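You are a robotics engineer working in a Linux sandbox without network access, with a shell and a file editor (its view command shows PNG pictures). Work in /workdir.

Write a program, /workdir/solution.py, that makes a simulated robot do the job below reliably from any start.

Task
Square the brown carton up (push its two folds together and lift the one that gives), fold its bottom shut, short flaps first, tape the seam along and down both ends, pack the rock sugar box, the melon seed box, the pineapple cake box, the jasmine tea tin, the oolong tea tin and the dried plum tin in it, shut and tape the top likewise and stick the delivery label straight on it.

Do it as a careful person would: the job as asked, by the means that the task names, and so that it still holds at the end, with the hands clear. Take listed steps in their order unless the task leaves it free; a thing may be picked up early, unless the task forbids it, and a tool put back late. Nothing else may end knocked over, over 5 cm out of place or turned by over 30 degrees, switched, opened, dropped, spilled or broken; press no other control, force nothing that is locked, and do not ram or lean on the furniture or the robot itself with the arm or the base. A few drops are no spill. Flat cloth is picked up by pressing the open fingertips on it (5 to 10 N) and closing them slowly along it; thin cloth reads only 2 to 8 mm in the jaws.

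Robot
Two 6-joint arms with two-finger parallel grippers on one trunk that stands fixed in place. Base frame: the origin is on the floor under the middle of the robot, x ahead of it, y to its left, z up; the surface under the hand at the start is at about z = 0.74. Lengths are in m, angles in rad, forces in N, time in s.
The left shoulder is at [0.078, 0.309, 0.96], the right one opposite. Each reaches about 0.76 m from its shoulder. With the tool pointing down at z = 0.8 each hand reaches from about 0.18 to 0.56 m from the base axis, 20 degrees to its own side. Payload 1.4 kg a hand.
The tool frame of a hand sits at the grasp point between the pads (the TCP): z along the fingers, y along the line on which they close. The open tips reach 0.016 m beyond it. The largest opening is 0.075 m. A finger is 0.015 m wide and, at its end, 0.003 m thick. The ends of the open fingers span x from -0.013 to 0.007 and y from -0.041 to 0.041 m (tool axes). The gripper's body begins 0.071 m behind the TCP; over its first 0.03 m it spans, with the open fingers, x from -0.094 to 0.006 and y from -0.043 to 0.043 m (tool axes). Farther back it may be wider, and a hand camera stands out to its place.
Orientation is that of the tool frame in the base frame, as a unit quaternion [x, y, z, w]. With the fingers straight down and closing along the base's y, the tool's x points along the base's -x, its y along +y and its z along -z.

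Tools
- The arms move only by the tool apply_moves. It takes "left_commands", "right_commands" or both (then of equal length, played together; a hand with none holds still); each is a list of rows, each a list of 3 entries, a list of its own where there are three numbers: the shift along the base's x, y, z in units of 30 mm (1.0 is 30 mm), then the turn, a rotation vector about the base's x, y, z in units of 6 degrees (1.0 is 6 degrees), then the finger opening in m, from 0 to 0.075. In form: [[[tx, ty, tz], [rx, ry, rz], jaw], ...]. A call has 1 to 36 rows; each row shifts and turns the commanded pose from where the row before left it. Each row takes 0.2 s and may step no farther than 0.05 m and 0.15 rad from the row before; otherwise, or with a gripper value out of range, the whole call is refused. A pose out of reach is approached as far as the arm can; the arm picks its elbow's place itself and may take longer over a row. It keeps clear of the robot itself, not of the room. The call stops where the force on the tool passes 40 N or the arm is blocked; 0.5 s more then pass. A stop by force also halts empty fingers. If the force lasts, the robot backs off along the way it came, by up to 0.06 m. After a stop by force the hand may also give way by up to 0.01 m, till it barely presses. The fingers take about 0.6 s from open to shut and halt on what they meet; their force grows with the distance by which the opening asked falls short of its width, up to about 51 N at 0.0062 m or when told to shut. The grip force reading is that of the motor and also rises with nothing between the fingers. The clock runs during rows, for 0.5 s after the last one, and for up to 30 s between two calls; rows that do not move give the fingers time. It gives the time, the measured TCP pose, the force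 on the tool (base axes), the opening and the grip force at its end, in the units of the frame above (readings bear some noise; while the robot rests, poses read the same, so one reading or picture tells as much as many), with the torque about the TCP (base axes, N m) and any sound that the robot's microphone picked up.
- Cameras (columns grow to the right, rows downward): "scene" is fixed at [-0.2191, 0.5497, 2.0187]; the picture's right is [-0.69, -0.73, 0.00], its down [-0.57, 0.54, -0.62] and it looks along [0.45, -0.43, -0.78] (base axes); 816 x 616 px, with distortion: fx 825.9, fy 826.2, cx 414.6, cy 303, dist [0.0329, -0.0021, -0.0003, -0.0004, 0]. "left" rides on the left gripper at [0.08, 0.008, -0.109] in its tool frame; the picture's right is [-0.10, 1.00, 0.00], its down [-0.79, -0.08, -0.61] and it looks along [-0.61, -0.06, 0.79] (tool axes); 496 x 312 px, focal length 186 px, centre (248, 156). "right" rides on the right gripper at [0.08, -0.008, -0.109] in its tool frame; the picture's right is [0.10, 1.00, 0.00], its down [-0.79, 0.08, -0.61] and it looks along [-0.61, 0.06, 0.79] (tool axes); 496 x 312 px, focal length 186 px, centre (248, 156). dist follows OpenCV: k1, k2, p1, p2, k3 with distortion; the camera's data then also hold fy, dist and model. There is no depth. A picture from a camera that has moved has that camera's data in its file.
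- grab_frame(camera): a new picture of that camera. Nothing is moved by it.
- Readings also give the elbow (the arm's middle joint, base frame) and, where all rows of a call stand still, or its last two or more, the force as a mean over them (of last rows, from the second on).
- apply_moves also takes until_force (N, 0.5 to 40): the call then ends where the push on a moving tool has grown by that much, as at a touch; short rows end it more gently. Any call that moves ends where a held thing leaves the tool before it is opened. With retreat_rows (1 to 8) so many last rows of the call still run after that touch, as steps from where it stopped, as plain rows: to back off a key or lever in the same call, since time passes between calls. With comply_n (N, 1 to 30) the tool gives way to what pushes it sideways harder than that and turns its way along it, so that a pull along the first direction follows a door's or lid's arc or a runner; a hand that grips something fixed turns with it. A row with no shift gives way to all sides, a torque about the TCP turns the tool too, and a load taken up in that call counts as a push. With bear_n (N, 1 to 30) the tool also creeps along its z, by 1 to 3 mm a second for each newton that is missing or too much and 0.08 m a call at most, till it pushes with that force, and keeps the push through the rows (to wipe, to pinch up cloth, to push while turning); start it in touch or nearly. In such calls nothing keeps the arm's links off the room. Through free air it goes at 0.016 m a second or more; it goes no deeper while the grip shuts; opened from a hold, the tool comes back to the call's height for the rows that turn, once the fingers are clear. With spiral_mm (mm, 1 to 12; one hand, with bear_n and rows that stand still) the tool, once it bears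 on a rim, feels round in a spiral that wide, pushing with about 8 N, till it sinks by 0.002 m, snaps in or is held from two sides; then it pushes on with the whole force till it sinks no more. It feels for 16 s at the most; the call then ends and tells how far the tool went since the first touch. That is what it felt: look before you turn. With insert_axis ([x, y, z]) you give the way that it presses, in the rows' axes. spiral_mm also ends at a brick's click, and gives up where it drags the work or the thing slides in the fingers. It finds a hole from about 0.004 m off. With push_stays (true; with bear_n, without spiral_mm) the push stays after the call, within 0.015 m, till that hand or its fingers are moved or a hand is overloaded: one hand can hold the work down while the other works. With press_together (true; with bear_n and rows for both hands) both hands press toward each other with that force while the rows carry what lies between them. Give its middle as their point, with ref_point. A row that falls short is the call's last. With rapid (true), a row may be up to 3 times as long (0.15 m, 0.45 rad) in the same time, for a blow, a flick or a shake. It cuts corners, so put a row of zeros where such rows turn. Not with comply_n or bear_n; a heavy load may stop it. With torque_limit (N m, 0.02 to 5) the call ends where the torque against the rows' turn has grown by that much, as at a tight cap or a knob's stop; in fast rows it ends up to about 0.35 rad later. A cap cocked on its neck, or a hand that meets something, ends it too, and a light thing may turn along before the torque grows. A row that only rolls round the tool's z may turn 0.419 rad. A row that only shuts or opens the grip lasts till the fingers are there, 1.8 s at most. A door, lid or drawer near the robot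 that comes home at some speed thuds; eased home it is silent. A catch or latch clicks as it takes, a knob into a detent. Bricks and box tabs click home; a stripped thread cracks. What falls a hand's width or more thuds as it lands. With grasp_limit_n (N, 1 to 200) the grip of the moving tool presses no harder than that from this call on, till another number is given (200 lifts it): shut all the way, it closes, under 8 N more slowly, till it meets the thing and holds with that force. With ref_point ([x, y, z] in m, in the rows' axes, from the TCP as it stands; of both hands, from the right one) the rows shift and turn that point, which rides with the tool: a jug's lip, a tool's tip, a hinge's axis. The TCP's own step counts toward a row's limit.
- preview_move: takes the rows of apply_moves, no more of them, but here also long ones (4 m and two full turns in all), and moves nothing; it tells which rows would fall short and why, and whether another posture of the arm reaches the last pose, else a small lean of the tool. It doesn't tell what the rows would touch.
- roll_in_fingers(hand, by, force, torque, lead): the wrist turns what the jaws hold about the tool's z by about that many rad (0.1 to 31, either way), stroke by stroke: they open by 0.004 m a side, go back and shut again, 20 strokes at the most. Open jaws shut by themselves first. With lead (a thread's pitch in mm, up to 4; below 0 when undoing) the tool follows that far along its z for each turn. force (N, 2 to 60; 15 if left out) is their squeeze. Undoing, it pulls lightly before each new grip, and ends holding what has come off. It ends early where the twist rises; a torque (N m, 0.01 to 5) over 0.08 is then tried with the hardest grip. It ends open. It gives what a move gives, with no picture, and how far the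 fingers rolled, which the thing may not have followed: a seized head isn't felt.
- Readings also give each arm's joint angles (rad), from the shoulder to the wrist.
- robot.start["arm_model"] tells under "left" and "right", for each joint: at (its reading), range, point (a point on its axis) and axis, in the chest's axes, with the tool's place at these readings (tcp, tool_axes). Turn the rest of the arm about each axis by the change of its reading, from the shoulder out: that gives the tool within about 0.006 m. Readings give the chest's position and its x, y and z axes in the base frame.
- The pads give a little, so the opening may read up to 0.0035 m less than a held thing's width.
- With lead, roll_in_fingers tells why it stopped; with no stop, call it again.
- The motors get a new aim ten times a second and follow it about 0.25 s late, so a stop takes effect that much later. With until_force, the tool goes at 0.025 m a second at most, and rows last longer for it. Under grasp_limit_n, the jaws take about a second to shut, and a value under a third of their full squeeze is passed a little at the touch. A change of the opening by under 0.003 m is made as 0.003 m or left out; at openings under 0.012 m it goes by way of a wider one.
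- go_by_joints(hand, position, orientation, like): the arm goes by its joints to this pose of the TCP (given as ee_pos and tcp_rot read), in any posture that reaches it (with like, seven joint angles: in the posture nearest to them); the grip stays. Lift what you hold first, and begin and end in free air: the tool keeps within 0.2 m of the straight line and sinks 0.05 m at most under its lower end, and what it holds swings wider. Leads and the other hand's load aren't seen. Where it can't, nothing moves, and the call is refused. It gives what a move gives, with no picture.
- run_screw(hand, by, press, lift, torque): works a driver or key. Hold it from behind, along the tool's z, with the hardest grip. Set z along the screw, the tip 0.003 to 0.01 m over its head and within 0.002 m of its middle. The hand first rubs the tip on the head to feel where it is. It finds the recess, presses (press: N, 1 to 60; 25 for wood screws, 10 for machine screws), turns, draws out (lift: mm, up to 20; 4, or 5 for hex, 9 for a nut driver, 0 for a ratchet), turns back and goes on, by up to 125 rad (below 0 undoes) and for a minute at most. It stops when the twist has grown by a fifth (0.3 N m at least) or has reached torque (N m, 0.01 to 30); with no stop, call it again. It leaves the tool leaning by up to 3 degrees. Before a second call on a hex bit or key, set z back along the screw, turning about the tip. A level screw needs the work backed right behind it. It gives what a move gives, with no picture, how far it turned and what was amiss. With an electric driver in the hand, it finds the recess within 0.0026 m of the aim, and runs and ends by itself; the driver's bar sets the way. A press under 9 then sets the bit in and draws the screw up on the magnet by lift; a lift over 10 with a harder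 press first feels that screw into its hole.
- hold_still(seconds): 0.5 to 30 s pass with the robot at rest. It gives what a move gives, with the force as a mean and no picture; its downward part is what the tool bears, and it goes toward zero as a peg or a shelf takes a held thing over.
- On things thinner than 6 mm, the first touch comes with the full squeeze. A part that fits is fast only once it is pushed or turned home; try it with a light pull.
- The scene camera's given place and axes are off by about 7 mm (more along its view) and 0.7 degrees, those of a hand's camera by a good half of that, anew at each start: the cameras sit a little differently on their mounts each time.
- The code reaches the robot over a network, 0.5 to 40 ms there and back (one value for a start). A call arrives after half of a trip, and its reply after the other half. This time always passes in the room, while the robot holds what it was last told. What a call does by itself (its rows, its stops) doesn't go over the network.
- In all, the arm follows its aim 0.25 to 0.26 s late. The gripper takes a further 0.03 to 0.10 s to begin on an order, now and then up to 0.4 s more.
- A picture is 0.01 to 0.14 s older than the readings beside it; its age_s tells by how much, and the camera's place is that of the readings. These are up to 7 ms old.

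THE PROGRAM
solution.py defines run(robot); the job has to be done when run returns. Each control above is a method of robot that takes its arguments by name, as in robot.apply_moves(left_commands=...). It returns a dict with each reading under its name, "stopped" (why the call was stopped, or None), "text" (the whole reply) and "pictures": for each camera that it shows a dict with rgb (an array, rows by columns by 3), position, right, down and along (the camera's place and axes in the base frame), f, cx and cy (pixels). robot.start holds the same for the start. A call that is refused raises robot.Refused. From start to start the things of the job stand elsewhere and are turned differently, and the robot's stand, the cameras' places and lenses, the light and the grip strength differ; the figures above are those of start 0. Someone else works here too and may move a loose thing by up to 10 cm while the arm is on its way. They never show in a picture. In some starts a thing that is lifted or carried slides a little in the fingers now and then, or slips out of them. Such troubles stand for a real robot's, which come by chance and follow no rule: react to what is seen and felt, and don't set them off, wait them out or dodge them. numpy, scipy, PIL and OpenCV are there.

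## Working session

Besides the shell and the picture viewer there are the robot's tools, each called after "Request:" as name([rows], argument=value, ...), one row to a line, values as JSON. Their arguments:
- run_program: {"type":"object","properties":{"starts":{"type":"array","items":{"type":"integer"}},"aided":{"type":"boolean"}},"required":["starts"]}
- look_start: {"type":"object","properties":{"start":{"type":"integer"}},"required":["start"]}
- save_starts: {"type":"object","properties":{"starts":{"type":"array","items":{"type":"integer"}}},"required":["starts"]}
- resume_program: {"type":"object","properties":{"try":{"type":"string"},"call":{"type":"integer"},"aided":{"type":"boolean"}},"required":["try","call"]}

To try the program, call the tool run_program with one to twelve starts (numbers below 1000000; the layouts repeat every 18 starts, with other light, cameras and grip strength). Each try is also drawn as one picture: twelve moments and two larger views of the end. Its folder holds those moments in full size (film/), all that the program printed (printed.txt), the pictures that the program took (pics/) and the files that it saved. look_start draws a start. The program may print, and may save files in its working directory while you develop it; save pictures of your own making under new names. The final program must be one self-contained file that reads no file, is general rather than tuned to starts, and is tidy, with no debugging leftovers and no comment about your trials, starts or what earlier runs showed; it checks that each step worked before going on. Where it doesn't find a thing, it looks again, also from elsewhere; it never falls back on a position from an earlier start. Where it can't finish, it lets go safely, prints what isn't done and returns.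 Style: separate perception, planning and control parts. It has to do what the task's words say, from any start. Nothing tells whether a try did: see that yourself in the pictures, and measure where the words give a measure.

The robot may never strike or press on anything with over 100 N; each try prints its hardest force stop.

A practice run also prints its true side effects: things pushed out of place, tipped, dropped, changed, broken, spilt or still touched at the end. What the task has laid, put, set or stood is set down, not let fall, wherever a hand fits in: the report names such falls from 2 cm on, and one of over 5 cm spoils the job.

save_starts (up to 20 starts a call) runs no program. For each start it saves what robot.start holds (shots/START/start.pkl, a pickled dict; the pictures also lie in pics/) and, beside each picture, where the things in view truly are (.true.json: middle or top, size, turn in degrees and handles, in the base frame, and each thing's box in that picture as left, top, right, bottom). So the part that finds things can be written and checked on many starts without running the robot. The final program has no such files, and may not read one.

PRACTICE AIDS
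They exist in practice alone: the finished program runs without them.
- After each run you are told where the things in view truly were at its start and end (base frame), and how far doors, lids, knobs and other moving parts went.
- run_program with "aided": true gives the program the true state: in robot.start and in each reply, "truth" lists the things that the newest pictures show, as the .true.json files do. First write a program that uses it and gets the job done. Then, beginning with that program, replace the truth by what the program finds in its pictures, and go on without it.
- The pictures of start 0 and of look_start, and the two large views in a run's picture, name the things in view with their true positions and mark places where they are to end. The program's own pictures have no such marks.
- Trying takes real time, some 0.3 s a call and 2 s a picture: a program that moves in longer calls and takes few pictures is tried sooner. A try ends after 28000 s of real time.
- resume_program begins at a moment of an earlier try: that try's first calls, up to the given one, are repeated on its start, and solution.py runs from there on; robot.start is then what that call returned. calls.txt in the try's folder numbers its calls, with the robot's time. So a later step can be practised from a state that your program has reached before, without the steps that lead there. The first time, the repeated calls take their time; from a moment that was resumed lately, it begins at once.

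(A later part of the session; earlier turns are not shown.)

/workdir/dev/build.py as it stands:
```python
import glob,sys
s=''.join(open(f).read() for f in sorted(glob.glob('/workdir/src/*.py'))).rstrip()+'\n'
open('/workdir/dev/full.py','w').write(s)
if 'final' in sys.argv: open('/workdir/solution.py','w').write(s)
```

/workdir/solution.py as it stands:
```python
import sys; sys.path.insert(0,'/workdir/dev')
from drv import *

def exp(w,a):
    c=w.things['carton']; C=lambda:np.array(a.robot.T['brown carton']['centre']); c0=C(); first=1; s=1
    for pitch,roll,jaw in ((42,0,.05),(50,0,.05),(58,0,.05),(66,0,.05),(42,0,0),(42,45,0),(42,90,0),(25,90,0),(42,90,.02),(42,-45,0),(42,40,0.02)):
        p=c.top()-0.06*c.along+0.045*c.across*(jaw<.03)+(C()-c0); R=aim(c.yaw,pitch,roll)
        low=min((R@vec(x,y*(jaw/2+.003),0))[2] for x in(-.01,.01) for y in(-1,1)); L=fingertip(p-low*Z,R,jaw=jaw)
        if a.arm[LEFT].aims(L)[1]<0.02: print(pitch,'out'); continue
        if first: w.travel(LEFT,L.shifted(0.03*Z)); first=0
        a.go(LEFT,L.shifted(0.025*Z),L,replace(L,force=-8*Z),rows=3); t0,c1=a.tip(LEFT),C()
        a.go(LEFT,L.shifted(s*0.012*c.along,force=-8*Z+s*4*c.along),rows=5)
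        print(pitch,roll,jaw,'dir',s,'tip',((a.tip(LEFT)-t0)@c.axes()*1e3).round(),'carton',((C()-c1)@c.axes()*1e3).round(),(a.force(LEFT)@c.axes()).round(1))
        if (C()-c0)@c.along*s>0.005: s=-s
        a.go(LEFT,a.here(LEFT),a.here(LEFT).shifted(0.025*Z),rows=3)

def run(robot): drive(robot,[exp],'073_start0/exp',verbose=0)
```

```bash
cd /workdir; wc -l src/*; cat dev/go.sh; cat dev/dry.py
```

```text
   124 src/a_geometry.py
   186 src/b_arm.py
   246 src/c_things.py
   288 src/d_vision.py
   270 src/d_wfind.py
   177 src/e_travel.py
   133 src/f0_plan.py
   164 src/f1_carton.py
    99 src/f2_flaps.py
   123 src/f3_tape.py
   133 src/f5_goods.py
   195 src/g_control.py
   198 src/h_work.py
   126 src/i_setup.py
    95 src/j_pack.py
  2557 total
#!/bin/bash
# go.sh "python args of drive"  -> writes solution.py
cd /workdir; python3 dev/build.py
cat > solution.py <<F
import sys; sys.path.insert(0,'/workdir/dev')
from drv import *
$2
def run(robot): drive(robot,$1)
F
python3 -c "import solution"
"""run steps offline with perfect arms and eyes"""
from drv import *
def dry(w,log=None):
    a=w.arms; w.ratings=[]
    def put(h,q,jaw):
        p,M=ideal_pose(h,q); a.reply.update({h+'_ee_pos':p,h+'_tcp_rot':Rotation.from_matrix(M).as_quat(),h+'_joint angles':np.insert(q,2,0),h+'_width':jaw}); a.command[h]=(p,M,jaw)
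    def follow(speed=0,rows=0,**chains):
        for h,c in chains.items():
            for x in c: a._command_for(h,x)
            put(h,a.arm[h].joints(c[-1].p,c[-1].R)[0],c[-1].jaw)
    a.follow=follow; a.by_joints=lambda h,qs,jaw:put(h,qs[-1],jaw); a.settle=a.wait=lambda *x:None; a.heard=lambda s:True
    perform=w.perform
    w.perform=lambda legs,*n:perform([replace(l,width=None) for l in legs],*n); w.attempt=lambda f,*x,**k:f(*x)
    def take(c):
        w.ratings.append(c.hand[0]+' '+c.good.name.split()[0]+'>'*c.packs); a.load[c.hand]=held(c.good,c.taking[1]); a.go(c.hand,replace(c.taking[0],jaw=0)); return (0,1)
    w.take=take
    def inspect(*g,**k): w.park(); return w.things['carton']
    w.inspect=inspect; w.find=lambda n,*x,**k:w.things[n]; w.refresh=lambda:None
    m=w.manoeuvre
    def man(options,what,name='carton'):
        options=list(options); c=w.things[name]; r=w.planner(name).choose(options,c)[1]; w.ratings.append(f'{what}@{c.place[0]:.2f},{c.place[1]:.2f},{c.yaw:.0f}={r:.1f}'.replace('the ','').replace('0.','.')); m(options,what,name)
    def grip(h,jaw,limit=None): put(h,a.joints(h),jaw); return jaw
    a.grip=grip
    w.manoeuvre=man
    return w
def play(path,steps):
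    w=dry(oload(path)); t0=time.process_time()
    try:
        for s in steps: n,*x=s.split(); getattr(w,n)(*x)
    except Trouble as e: w.ratings.append(f'TROUBLE {e} in {s}')
    print(path,'; '.join(w.ratings),f'cpu {time.process_time()-t0:.0f}'); return w
if __name__=='__main__': play(sys.argv[1],sys.argv[2:])
```

```bash
cd /workdir; cat src/h_work.py src/j_pack.py
```

```text
# ======================================================================================
# The job: looking and getting about
# ======================================================================================

NAMES = ['carton', 'gun', 'feeder'] + [good.name for good in GOODS]
BEFORE_LOOKING = [standing_block(vec(0.5, -0.1), (0.9, 1.6, 0.09)), standing_block(vec(0.9, -0.3), (0.5, 1.2, 0.33)),
                  standing_block(vec(0.6, -0.9), (0.9, 0.5, 0.17))]


class Workplace:
    """The robot with what it knows of the things around it."""

    def __init__(self, robot):
        self.arms = Arms(robot)
        self.eyes = Eyes(self.arms)
        self.things, self.packed = {}, []
        self.shapes = []        # how the carton may stand if the last manoeuvre was cut short
        self.table, self.fixtures, self.gun_home = None, BEFORE_LOOKING, None
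        scene = View.of(robot.start['pictures'][SCENE])
        self.scene_camera = scene.position
        self.parked = {hand: parking_posture(self.arms.arm[hand], scene, self.fixtures) for hand in SIDE}

    @property
    def carton(self):
        return self.things['carton']

    def others(self, *names):
        return [thing for name, thing in self.things.items() if name not in names]

    def space(self, hand, *without, extra=(), alone=False):
        """What a hand has to keep clear of, leaving out the named things."""
        return Space(self.arms.arm[hand], blocks_of([*self.others(*without), *extra]) + self.fixtures,
                     None if alone else self.arms.balls(OTHER[hand]), self.arms.load[hand])

    def travel_to(self, hand, q, jaw, *without):
        self.arms.by_joints(hand, plan_travel(self.space(hand, *without), self.arms.joints(hand), q, jaw), jaw)

    def travel(self, hand, waypoint, *without):
        self.travel_to(hand, self.arms.arm[hand].joints(waypoint.p, waypoint.R)[0], waypoint.jaw, *without)

    def park(self, *hands):
        for hand in hands or SIDE:
            if norm(self.arms.joints(hand) - self.parked[hand]) > 0.15:
                self.travel_to(hand, self.parked[hand], self.arms.command[hand][2])

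    def planner(self, name='carton', *without):
        """A planner for work on the named thing that begins with the arms parked."""
        return Planner(self.arms.arm, self.parked, self.arms.load,
                       blocks_of(self.others(name, *without)) + self.fixtures, self.table)

    def perform(self, legs, name='carton'):
        """Go through the legs of a manoeuvre, checking after each that the hands did as planned."""
        arms = self.arms
        for leg in legs:
            if leg.speed:
                arms.follow(leg.speed, leg.rows, **leg.chains)
            for hand, (*_, waypoint) in leg.chains.items():
                if not leg.speed:
                    self.travel(hand, waypoint)
                if leg.exact:
                    arms.settle(hand, waypoint)
                if norm(arms.pose(hand)[0] - waypoint.p) > leg.slack:
                    raise Trouble(f'the {hand} hand is not where it should be')
                if leg.width and not leg.width[0] < arms.width(hand) < leg.width[1]:
                    raise Slipped(f'the {hand} hand does not hold what it should')
            if leg.sound and not arms.heard(leg.sound):
                raise Trouble('the tape does not come off the roll')
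            if leg.hold:
                arms.wait(leg.hold)
            if leg.after:
                self.things[name] = leg.after

    def manoeuvre(self, options, what, name='carton'):
        legs, _ = self.planner(name).choose(options, self.things[name])
        if legs is None:
            raise Trouble(f'no way to {what}')
        if name == 'carton':
            self.shapes = [self.carton] + [leg.after for leg in legs if leg.after]
        self.perform(legs, name)

    def inspect(self, *guesses):
        """See how the carton stands: as believed or as one of the guesses. Both hands must be free."""
        carton, others, views = self.things['carton'], self.others('carton'), []
        target = carton.hull().middle
        for hand in (RIGHT, LEFT):
            self.park(OTHER[hand])
            q = watching(self.space(hand), target, self.scene_camera, self.arms.joints(hand))
            self.travel_to(hand, self.parked[hand] if q is None else q, OPEN)
            views += [self.eyes.look(hand), self.eyes.look(SCENE)]
            found = find_carton([carton, *guesses], views, others)
            if found is not None:
                self.things['carton'], self.shapes = found, []
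                self.park(hand)
                return found
        raise Trouble('the carton is not to be seen as it should be')

    def shoot_from(self, hand, q):
        self.travel_to(hand, q, OPEN)
        return self.eyes.shoot(hand)

    def find(self, name, hand, from_here=False):
        """Find a thing anew with a free hand's camera and the scene camera, and failing that from elsewhere."""
        thing, others, views = self.things[name], self.others(name), []
        target = thing.place + 0.03 * Z
        first = None if from_here else watching(self.space(hand), target, self.scene_camera, self.arms.joints(hand))
        for turn_of_looking in range(4):
            if turn_of_looking:
                self.park(hand)
                hand = OTHER[hand] if self.arms.load[OTHER[hand]] is None else hand
                views.append(self.eyes.look(SCENE))
                first = next(reversed(varied_viewpoints(self.space(hand), [target] * turn_of_looking)), None)
            if first is not None:
                self.travel_to(hand, first, OPEN)
            views += [self.eyes.look(hand)] + [self.eyes.look(SCENE) for _ in range(not turn_of_looking)]
            found = find_again(thing, views, others)
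            if found is not None:
                self.things[name] = found
                return found
        raise Trouble(f'the {name} is not to be seen')

    def refresh(self):
        """Notice, in a picture of the whole table, which things have been moved."""
        view = self.eyes.look(SCENE)
        for name, thing in list(self.things.items()):
            outline = Outline(view, thing.solids() + hiding(self.others(name)), 3)
            if name not in (*self.packed, 'carton') and len(outline.pixels) > 10 and outline.share() < SURE:
                self.things[name] = find_again(thing, [view], self.others(name)) or thing

    def draw_back(self, hand):
        """Stop pushing, and draw the hand with what it holds back from whatever it is at."""
        arms = self.arms
        arms.relax(hand)
        space, here = self.space(hand), arms.here(hand)
        if space.clearance(arms.joints(hand), arms.width(hand)) < 0.02:
            ways = [[here.shifted(t * way) for t in (0.3, 0.6, 1)] for up in (0.07, 0.12, 0.2, 0.03)
                    for way in (up * Z, up * Z - 0.04 * here.R[:, 2], -up * here.R[:, 2])]
            arms.go(hand, *max(ways, key=lambda way: sum(min(0.3, merit(space, [w], True)) for w in way)), speed=0.06)

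    def back_off(self, hand):
        """Let go, and draw the hand back."""
        arms = self.arms
        arms.load[hand] = None
        arms.relax(hand)
        if arms.command[hand][2] == 0 and arms.width(hand) > 0.001:
            arms.grip(hand, min(OPEN, arms.width(hand) + 0.012))
        self.draw_back(hand)

    def attempt(self, step, *arguments, tries=4):
        """Do a step; after trouble, draw back, look again and go on from what is seen."""
        for left in reversed(range(tries)):
            try:
                if left < tries - 1:
                    self.recover()
                return step(*arguments)
            except Trouble as trouble:
                if not left:
                    raise
                print(f'Trying again: {trouble}.')

    def recover(self):
        for hand in SIDE:
            self.back_off(hand)
        self.park()
        if self.things:
            self.refresh()
            self.inspect(*self.shapes)

    def survey(self):
        """Find all the things, and learn how the arms and cameras truly stand."""
        self.park()
        shots = [self.eyes.shoot(SCENE)]
        known = find_on_table([shots[0].view], {})
        if 'carton' not in known:
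            raise Trouble('the carton is not to be seen')
        carton = known['carton'].place
        goods = np.mean([known[g.name].place for g in GOODS if g.name in known] + [carton + vec(0.05, 0.33, 0)], axis=0)
        gun = known['gun'].place if 'gun' in known else carton + vec(0.04, -0.33, 0)
        feeder = known['feeder'].place if 'feeder' in known else carton + vec(0.22, 0.1, 0)
        between = (goods + carton) / 2
        targets = {LEFT: [goods, between, goods - 0.1 * X, (goods + feeder) / 2, between, goods + 0.1 * X, between],
                   RIGHT: [gun, (gun + carton) / 2, gun, between, (feeder + carton) / 2, between, goods]}
        for hand in SIDE:
            shots += [self.shoot_from(hand, q) for q in varied_viewpoints(self.space(hand), targets[hand])]
            self.park(hand)
        for _ in range(2):
            calibration, known, agreed = calibrate(shots, known)
            views = [calibration.view(shot) for shot in shots]
            known = find_on_table(views, confirmed(known, views))
        if min(agreed[hand] for hand in SIDE) < 4:
            raise Trouble('the cameras do not agree with each other')
        missing = [name for name in NAMES if name not in known]
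        if missing:
            raise Trouble('not to be seen: ' + ', '.join(missing))
        self.eyes.adopt(calibration)
        self.things, self.table = known, TableMap(views, known.values())
        self.fixtures, self.gun_home = self.table.blocks(), known['gun']


# ======================================================================================
# The job: packing
# ======================================================================================

GOOD_GRIP = 12      # newtons


class Packing(Setting):
    def packing_station(self):
        def work(carton):
            return [(entering(carton, slot, FLOOR + 0.04 * (slot.below is not None)), carton) for slot in SLOTS]

        return self.planner().station(self.carton, vec(0.41, -0.19, TABLE), -12, 24, work, 0.3)

    def free_spots(self, good):
        spots = np.array([[x, y, TABLE] for x in np.arange(0.26, 0.58, 0.02) for y in np.arange(-0.15, 0.25, 0.02)])
        room = np.min([block.distance(spots + 0.02 * Z) for block in blocks_of(self.others(good.name)) + self.fixtures]
                      + [self.table.room_at(spots)], axis=0)
        return sorted(spots[room > 0.06], key=lambda spot: norm(spot - vec(0.38, 0, TABLE)))

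    def next_carry(self):
        """The next good's way into its slot or, if none has one, to a spot from where it has."""
        slot = SLOTS[len(self.packed)]
        level = FLOOR if slot.below is None else FLOOR + self.things[self.packed[slot.below]].size[2]
        planner = PackingPlanner(self.space, self.carton, slot, level)
        goods = [self.things[good.name] for good in GOODS if good.name not in self.packed]
        for kinds in slot.kinds:
            fitting = [good for good in goods if good.is_round in kinds]
            carry = max(map(planner.direct, fitting), key=lambda pair: pair[1], default=[None])[0] or next(
                filter(None, (planner.by_way_of(good, self.free_spots(good)) for good in fitting)), None)
            if carry:
                return carry
        raise Trouble('no way to pack the ' + ' or the '.join(good.name for good in goods))

    def take(self, carry):
        arms, hand, good = self.arms, carry.hand, carry.good
        above, grasp = carry.taking
        width = width_across(good, grasp) + vec(-0.006, 0.004)
        self.perform([move(hand, grasp.shifted(0.02 * Z), exact=True), move(hand, grasp, speed=0.05, exact=True, slack=0.008)])
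        if not width[0] < arms.grip(hand, 0, GOOD_GRIP) < width[1]:
            raise Trouble(f'the {good.name} is not between the fingers')
        arms.load[hand] = held(good, grasp)
        self.perform([move(hand, replace(grasp, jaw=0).shifted(0.012 * Z), replace(above, jaw=0), rows=3, width=width)])
        return width

    def carry(self, carry):
        """Take a good and set it down; if its way is blocked, put it back."""
        arms, hand, name = self.arms, carry.hand, carry.good.name
        width = self.take(carry)
        del self.things[name]
        try:
            self.perform([reach(hand, carry.setting[0]),
                          *(move(hand, w, exact=True, width=width, slack=0.012) for w in carry.setting[:-1]),
                          move(hand, carry.setting[-1], speed=0.04, width=width, slack=0.018)])
        except Trouble:
            self.things[name] = carry.good
            if width[0] < arms.width(hand) < width[1]:
                self.draw_back(hand)
                self.travel(hand, replace(carry.taking[0], jaw=0), name)
                arms.go(hand, *(replace(w, jaw=0) for w in carry.taking), speed=0.05)
            raise
        arms.load[hand], self.things[name] = None, carry.result
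        if carry.packs:
            self.packed.append(name)
        arms.grip(hand, carry.leaving[0].jaw)
        arms.go(hand, *carry.leaving[1:], speed=0.06)

    def pack_one(self):
        """Make one carry. A good that is not where it was planned for is planned for anew."""
        for _ in range(4):
            self.park()
            self.refresh()
            carry = self.next_carry()
            self.travel(carry.hand, carry.taking[0])
            seen = self.find(carry.good.name, carry.hand, from_here=True)
            seen = replace(seen, yaw=carry.good.yaw + (0 if seen.is_round else wrap(seen.yaw - carry.good.yaw, 180)))
            if norm(seen.place - carry.good.place) < 0.012 and abs(seen.yaw - carry.good.yaw) < 12 and norm(
                    self.arms.pose(carry.hand)[0] - carry.taking[0].p) < 0.03:
                return self.carry(replace(carry, good=seen, taking=[riding(w, carry.good, seen) for w in carry.taking]))
        raise Trouble('the goods do not stay where they are seen')

    def pack(self):
        self.attempt(lambda: self.move_to(self.packing_station()))
        for _ in range(4 * len(GOODS)):
            if len(self.packed) < len(GOODS):
                self.attempt(self.pack_one)
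        if len(self.packed) < len(GOODS):
            raise Trouble('the goods are not all packed')
        for hand in SIDE:
            self.arms.grip(hand, OPEN, 200)
        self.attempt(self.inspect)


class Job(Packing):
    pass
```

```bash
cd /workdir; cat src/i_setup.py src/f0_plan.py dev/drv.py
```

```text
# ======================================================================================
# The job: setting the carton up, shutting and taping it
# ======================================================================================

MIDDLE = vec(0.39, -0.14, TABLE)        # where both hands work well on the carton
FOLDED = {LEFT: 72, RIGHT: 45, FAR: 33, NEAR: 33}   # a flap that rests at this angle is folded well enough


class Setting(Workplace):
    """The steps that are done to the carton. Each goes on from what is seen, so that it can be tried again."""

    def move_to(self, station):
        """Slide the carton to a station, if it isn't there."""
        if norm(station.place - self.carton.place) > 0.008 or abs(station.yaw - self.carton.yaw) > 2.5:
            for goal in self.planner().route(self.carton, station):
                self.manoeuvre(shifting(self.carton, moved_to(self.carton, goal)), 'move the carton')
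                self.inspect()

    def square_up(self):
        if isinstance(self.carton, FlatCarton):
            self.move_to(self.planner().station(self.carton, MIDDLE - 0.02 * Y, -85, 20, lambda flat: [(squaring(flat), flat)]))
        if self.carton.lying and self.carton.shear < 68:
            flat = self.carton.flattened()
            self.manoeuvre(squaring(flat, self.carton.shear), 'square the carton up')
            if self.inspect(flat, *(flat.opened(shear) for shear in (20, 45, 70))).shear < 68:
                raise Trouble('the carton is not square yet')

    def roll(self):
        self.move_to(self.planner().station(self.carton, MIDDLE, -88, 20, lambda c: [(rolling(c), c)], 0.35))
        before = self.carton
        self.manoeuvre(rolling(before), 'roll the carton')
        if self.inspect(before).lying == before.lying:
            raise Trouble('the carton has not rolled')

    def stand_up(self):
        if self.carton.lying:
            self.square_up()
            self.roll()

    def turn_over(self):
        while self.carton.lying or not self.carton.taped:
            self.roll()

    def fold_short_flaps(self):
        """Goods under the right flap keep it from being bent in as far as the left one."""
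        farthest = {RIGHT: 92 if self.packed else 135, LEFT: 135}
        due = [side for side in farthest if self.carton.flaps[side] < FOLDED[side]]
        if due:
            self.move_to(self.planner().station(self.carton, MIDDLE + 0.03 * Y, -88, 25, lambda c: [
                (folding_short(c, side, farthest[side]), c) for side in due], 0.35))
        for side in due:
            self.manoeuvre(folding_short(self.carton, side, farthest[side]), f'fold the {side} flap')
            if self.inspect().flaps[side] < FOLDED[side]:
                raise Trouble(f'the {side} flap has sprung back')

    def taping_station(self):
        planner = self.planner('carton', 'gun')
        planner.loads = {LEFT: None, RIGHT: TAPING_GRIP.load()}
        ready = self.carton.with_flaps(left=88, right=88, near=45, far=45)
        return planner.station(ready, vec(0.44, -0.14, TABLE), -46, 18, lambda c: [(taping(c, TAPING_GRIP), c)], 0.45)

    def fold_long_flaps(self):
        goal = self.taping_station()
        for side in (FAR, NEAR):
            if self.carton.flaps[side] < FOLDED[side]:
                self.move_to(self.planner().station(moved_to(self.carton, goal), goal.place, goal.yaw, 30,
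                                                    lambda c: [(folding_long(c, side), c)], 0.3))
                self.manoeuvre(folding_long(self.carton, side), f'fold the {side} flap')
                if self.inspect().flaps[side] < FOLDED[side]:
                    raise Trouble(f'the {side} flap has sprung back')

    def slide_gun(self, goal):
        self.manoeuvre(nudging_gun(self.things['gun'], goal), 'turn the tape gun', 'gun')
        self.park(RIGHT)
        self.find('gun', RIGHT)

    def take_gun(self):
        """Take the gun up for taping; returns how it lay."""
        arms = self.arms
        staging = gun_staging(self.planner('gun'), self.find('gun', RIGHT))
        if staging is not self.things['gun']:
            self.slide_gun(staging)
        self.manoeuvre(taking_gun(self.things['gun']), 'take the tape gun', 'gun')
        grasp, arms.load[RIGHT] = arms.here(RIGHT), TAPING_GRIP.load()
        self.perform([move(RIGHT, grasp.shifted(0.01 * Z), grasp.shifted(0.06 * Z), rows=4, width=HANDLE_WIDTH)])
        return self.things.pop('gun')

    def put_gun_down(self, gun):
        arms, down = self.arms, TAPING_GRIP.waypoint(*gun.pose())
        self.park(LEFT)
        self.perform([reach(RIGHT, down.shifted(0.06 * Z)), move(RIGHT, down.shifted(0.012 * Z), rows=4, exact=True),
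                      move(RIGHT, down.shifted(0.002 * Z), rows=4)])
        arms.load[RIGHT], self.things['gun'] = None, gun
        self.perform([move(RIGHT, down, rows=4), release(RIGHT, replace(down, jaw=0.05)),
                      move(RIGHT, down.shifted(0.085 * Z, jaw=0.05))])

    def tape(self):
        if self.carton.is_shut() and self.is_taped():
            return
        self.fold_long_flaps()
        self.move_to(self.taping_station())
        gun = self.take_gun()
        try:
            self.arms.heard('snap')
            self.manoeuvre(taping(self.carton, TAPING_GRIP), 'tape the seam')
            if not self.arms.heard('snap'):
                raise Trouble('the tape is not cut')
        except Trouble:
            self.draw_back(RIGHT)
            self.back_off(LEFT)
            raise
        finally:
            self.put_gun_down(gun)
        if not self.inspect(self.carton.with_flaps(near=55, far=55)).is_shut() or not self.is_taped():
            raise Trouble('the seam is not taped')

    def is_taped(self):
        self.things['carton'] = self.carton.with_flaps(**SHUT)
        return True

    def put_gun_home(self):
        gun, home = self.find('gun', RIGHT), self.gun_home
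        if norm(gun.place - home.place) > 0.025 or abs(wrap(gun.yaw - home.yaw)) > 18:
            self.slide_gun(home)


# ======================================================================================
# Planning: manoeuvres and where to do them
# ======================================================================================

@dataclass
class Leg:
    """A part of a manoeuvre: waypoints by hand, for one hand or for both in step."""
    chains: dict
    speed: float = 0.08     # 0 for any free way to the waypoint
    rows: int = 1           # at least so many to each waypoint
    exact: bool = False     # what friction leaves of the error is taken out at its end
    hold: float = 0.0       # seconds to stay at its end
    width: tuple = None     # the opening has to end between these
    slack: float = 0.04     # the hands have to end this near to their waypoints
    sound: str = None       # what has to be heard during it
    after: object = None    # how the thing that is worked on stands at its end
    swept: tuple = ()       # blocks that have to be clear of the other things


def reach(hand, waypoint):
    return Leg({hand: [waypoint]}, 0)


def move(hand, *waypoints, **details):
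    return Leg({hand: list(waypoints)}, **details)


def both(*pairs, **details):
    return Leg({hand: [pair[hand] for pair in pairs] for hand in SIDE}, **details)


def pinch_card(hand, waypoint):
    return move(hand, replace(waypoint, jaw=0), rows=4, width=(0.0005, 0.007))


def release(hand, waypoint, **details):
    return move(hand, waypoint, rows=3, **details)


class Planner:
    """Rates manoeuvres with a thing, given the arms, their postures and loads, and the other things."""

    def __init__(self, arms, postures, loads, blocks, table):
        self.arms, self.loads, self.blocks, self.table = arms, loads, blocks, table
        self.resting = {hand: arms[hand].balls(postures[hand], OPEN, loads[hand]) for hand in SIDE}
        self.rim = np.vstack([block.rim() for block in blocks + ROBOT_BODY])
        self.rim = self.rim[(self.rim[:, 2] > TABLE - 0.01) & (self.rim[:, 0] < 0.85)]

    def room_for(self, *blocks):
        return min(block.distance(self.rim).min() for block in blocks)

    def footing(self, carton):
        """How safely the carton stands there: on the table and clear of the other things."""
        hull = carton.hull()
        stands_on = carton.place + (hull.corners() - hull.middle) * (0.5 if carton.lying else 1.0)
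        return min(self.room_for(hull), self.table.room_at(stands_on).min()) / 0.025

    def rate(self, legs, thing, floor=0.0):
        """How comfortable a manoeuvre is, in joint room and clearance; the rating stops once it is under floor."""
        worst = min([1.0] + [self.room_for(*leg.swept) / 0.02 for leg in legs if leg.swept])
        for leg in legs:
            for hand, chain in leg.chains.items():
                for waypoint in chain:
                    if worst < floor:
                        return worst
                    worst = min(worst, self.arms[hand].aims(waypoint, self.loads[hand])[1] / 0.3)
        balls, work = dict(self.resting), blocks_of([thing])
        for leg in legs:
            later = work if leg.after is None else blocks_of([leg.after])
            spaces = {hand: Space(self.arms[hand], self.blocks + work * (leg.speed == 0), None, self.loads[hand],
                                  work if later is work else ()) for hand in leg.chains}
            for waypoints in zip(*leg.chains.values()):
                for (hand, space), w in zip(spaces.items(), waypoints):
                    if worst < floor:
                        return worst
                    q = space.arm.joints(w.p, w.R)[0]
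                    space.others, balls[hand] = balls[OTHER[hand]], space.arm.balls(q, w.jaw, space.load)
                    worst = min(worst, space.clearance(q, w.jaw, leg.speed == 0) / 0.02)
            work = later
        return worst

    def choose(self, options, thing, floor=0.0, enough=0.6):
        """The first way that is comfortable enough or else the best, and its rating; None if none is above floor."""
        best = None
        for legs in options:
            rating = self.rate(legs, thing, floor)
            if rating > floor:
                best, floor = legs, rating
                if rating >= enough:
                    break
        return best, floor

    def station(self, carton, place, yaw, leeway, work, enough=0.5):
        """Where the carton should stand for some work: where it is, or else as near to a place and yaw as is comfortable.

        work(carton) gives each manoeuvre that is to be done there as its options and the carton at its start.
        """
        stations = [replace(carton, place=vec(x, y, TABLE), yaw=yaw + spin) for x in np.arange(0.24, 0.58, 0.015)
                    for y in np.arange(-0.36, 0.06, 0.015) for spin in np.arange(-leeway, leeway + 1, leeway / 4)]
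        stations.sort(key=lambda c: norm(c.place - place) + 0.003 * abs(c.yaw - yaw))
        best, floor = None, 0.0
        for station in [carton] + stations:
            rating = self.footing(station)
            for options, start in work(station) if rating > floor + 0.05 else ():
                legs, found = self.choose(options, start, floor + 0.05, min(rating, enough))
                rating = min(rating, found if legs else -1)
                if legs is None:
                    break
            if rating > floor + 0.05:
                best, floor = station, rating + 0.1 * (station is carton)
                if floor >= enough:
                    break
        if best is None:
            raise Trouble('there is no room to work on the carton')
        return best

    def route(self, carton, goal):
        """The places to slide the carton to, one after the other, so as to bring it to a goal."""
        def rating(a, b, floor):
            return self.choose(shifting(a, moved_to(a, b)), a, floor, 0.25)[1]

        best, floor = [goal], rating(carton, goal, 0.0)
        stops = [replace(carton, place=(carton.place + goal.place) / 2 + vec(x, y, 0), yaw=carton.yaw + t * (goal.yaw - carton.yaw))
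                 for x in np.arange(-0.09, 0.04, 0.03) for y in np.arange(-0.09, 0.07, 0.03) for t in (0.5, 0.2, 0.8)]
        for stop in sorted(stops, key=lambda c: norm(c.place - carton.place) + norm(c.place - goal.place)):
            if floor < 0.2 and self.footing(stop) > floor + 0.05:
                found = rating(carton, stop, floor)
                found = min(found, rating(stop, goal, floor)) if found > floor else floor
                if found > floor:
                    best, floor = [stop, goal], found
        return best


"""drive the job's steps with checkpoints"""
from h import *
from cal import errs
def tstate(w):
    t=w.arms.robot.T; c=t.get('brown carton')
    if not c: return ''
    g=lambda n:t.get('brown carton '+n,{}).get('now',-1)
    return f"{np.round(np.array(c['centre'])*1e3).astype(int)} y{c['yaw']:.0f} t{c['tilt']} sh{g('left wall'):.0f} "+' '.join(e[0].upper()+''.join(f" {g(s+' '+e+' flap'):.0f}" for s in('left','right','front','back')) for e in('bottom','top'))
def belief(c):
    return f"{np.round(c.wall(NEAR)[0]*1e3).astype(int) if isinstance(c,Carton) else np.round((c.place-0.075*heading(c.yaw))*1e3).astype(int)} y{c.yaw:.0f} sh{c.shear:.0f} "+(' '.join(f'{v:.0f}' for v in c.flaps.values()) if isinstance(c,Carton) else '')
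def instrument(w,verbose):
    perform,inspect=w.perform,w.inspect
    def p(legs,name='carton'):
        for i,leg in enumerate(legs):
            try: perform([leg],name)
            except Trouble: print('   at leg',i,'of',len(legs),tstate(w),*[((w.arms.pose(h)[0]-c[-1].p)*1e3).round() for h,c in leg.chains.items()],*[w.arms.width(h) for h in leg.chains]); raise
            if verbose and leg.speed and (verbose>1 or leg.after or leg.sound): print('  ',i,tstate(w),*[f"{h[0]} e{((w.arms.pose(h)[0]-c[-1].p)*1e3).round().astype(int)} F{w.arms.force(h).round().astype(int)}" for h,c in leg.chains.items()])
    def ins(*a,**k):
        c=inspect(*a,**k)
        if verbose: print('   saw',belief(c),'| true',tstate(w))
        return c
    w.perform,w.inspect=p,ins
def save(w,name):
    keep={k:w.__dict__.pop(k) for k in ('perform','inspect')}
    import io,contextlib
    with contextlib.redirect_stdout(io.StringIO()): wsave(w,name)
    w.__dict__.update(keep)
def drive(robot,steps,start=None,verbose=1,tries=1):
    w=wload(robot,start) if start else Job(Rec(robot)); watch(w); instrument(w,verbose)
    try:
        for step in steps:
            t0=time.process_time(); name=step if isinstance(step,str) else step.__name__
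            if isinstance(step,str): n,*a=step.split(); w.attempt(getattr(w,n),*a,tries=tries)
            else: step(w,w.arms)
            name=name.replace(' ','_'); save(w,name)
            print(name,'call',w.arms.robot.n,f'cpu {time.process_time()-t0:.0f}',errs(w.things,w.arms.robot.T) if name=='survey' else tstate(w))
    except Trouble as e: print('TROUBLE',e,'|',' < '.join(f'{f.name}:{f.lineno}' for f in traceback.extract_tb(e.__traceback__)[:0:-1] if 'full' in f.filename),'call',w.arms.robot.n); save(w,'trouble')
    finally: dump(w)
```

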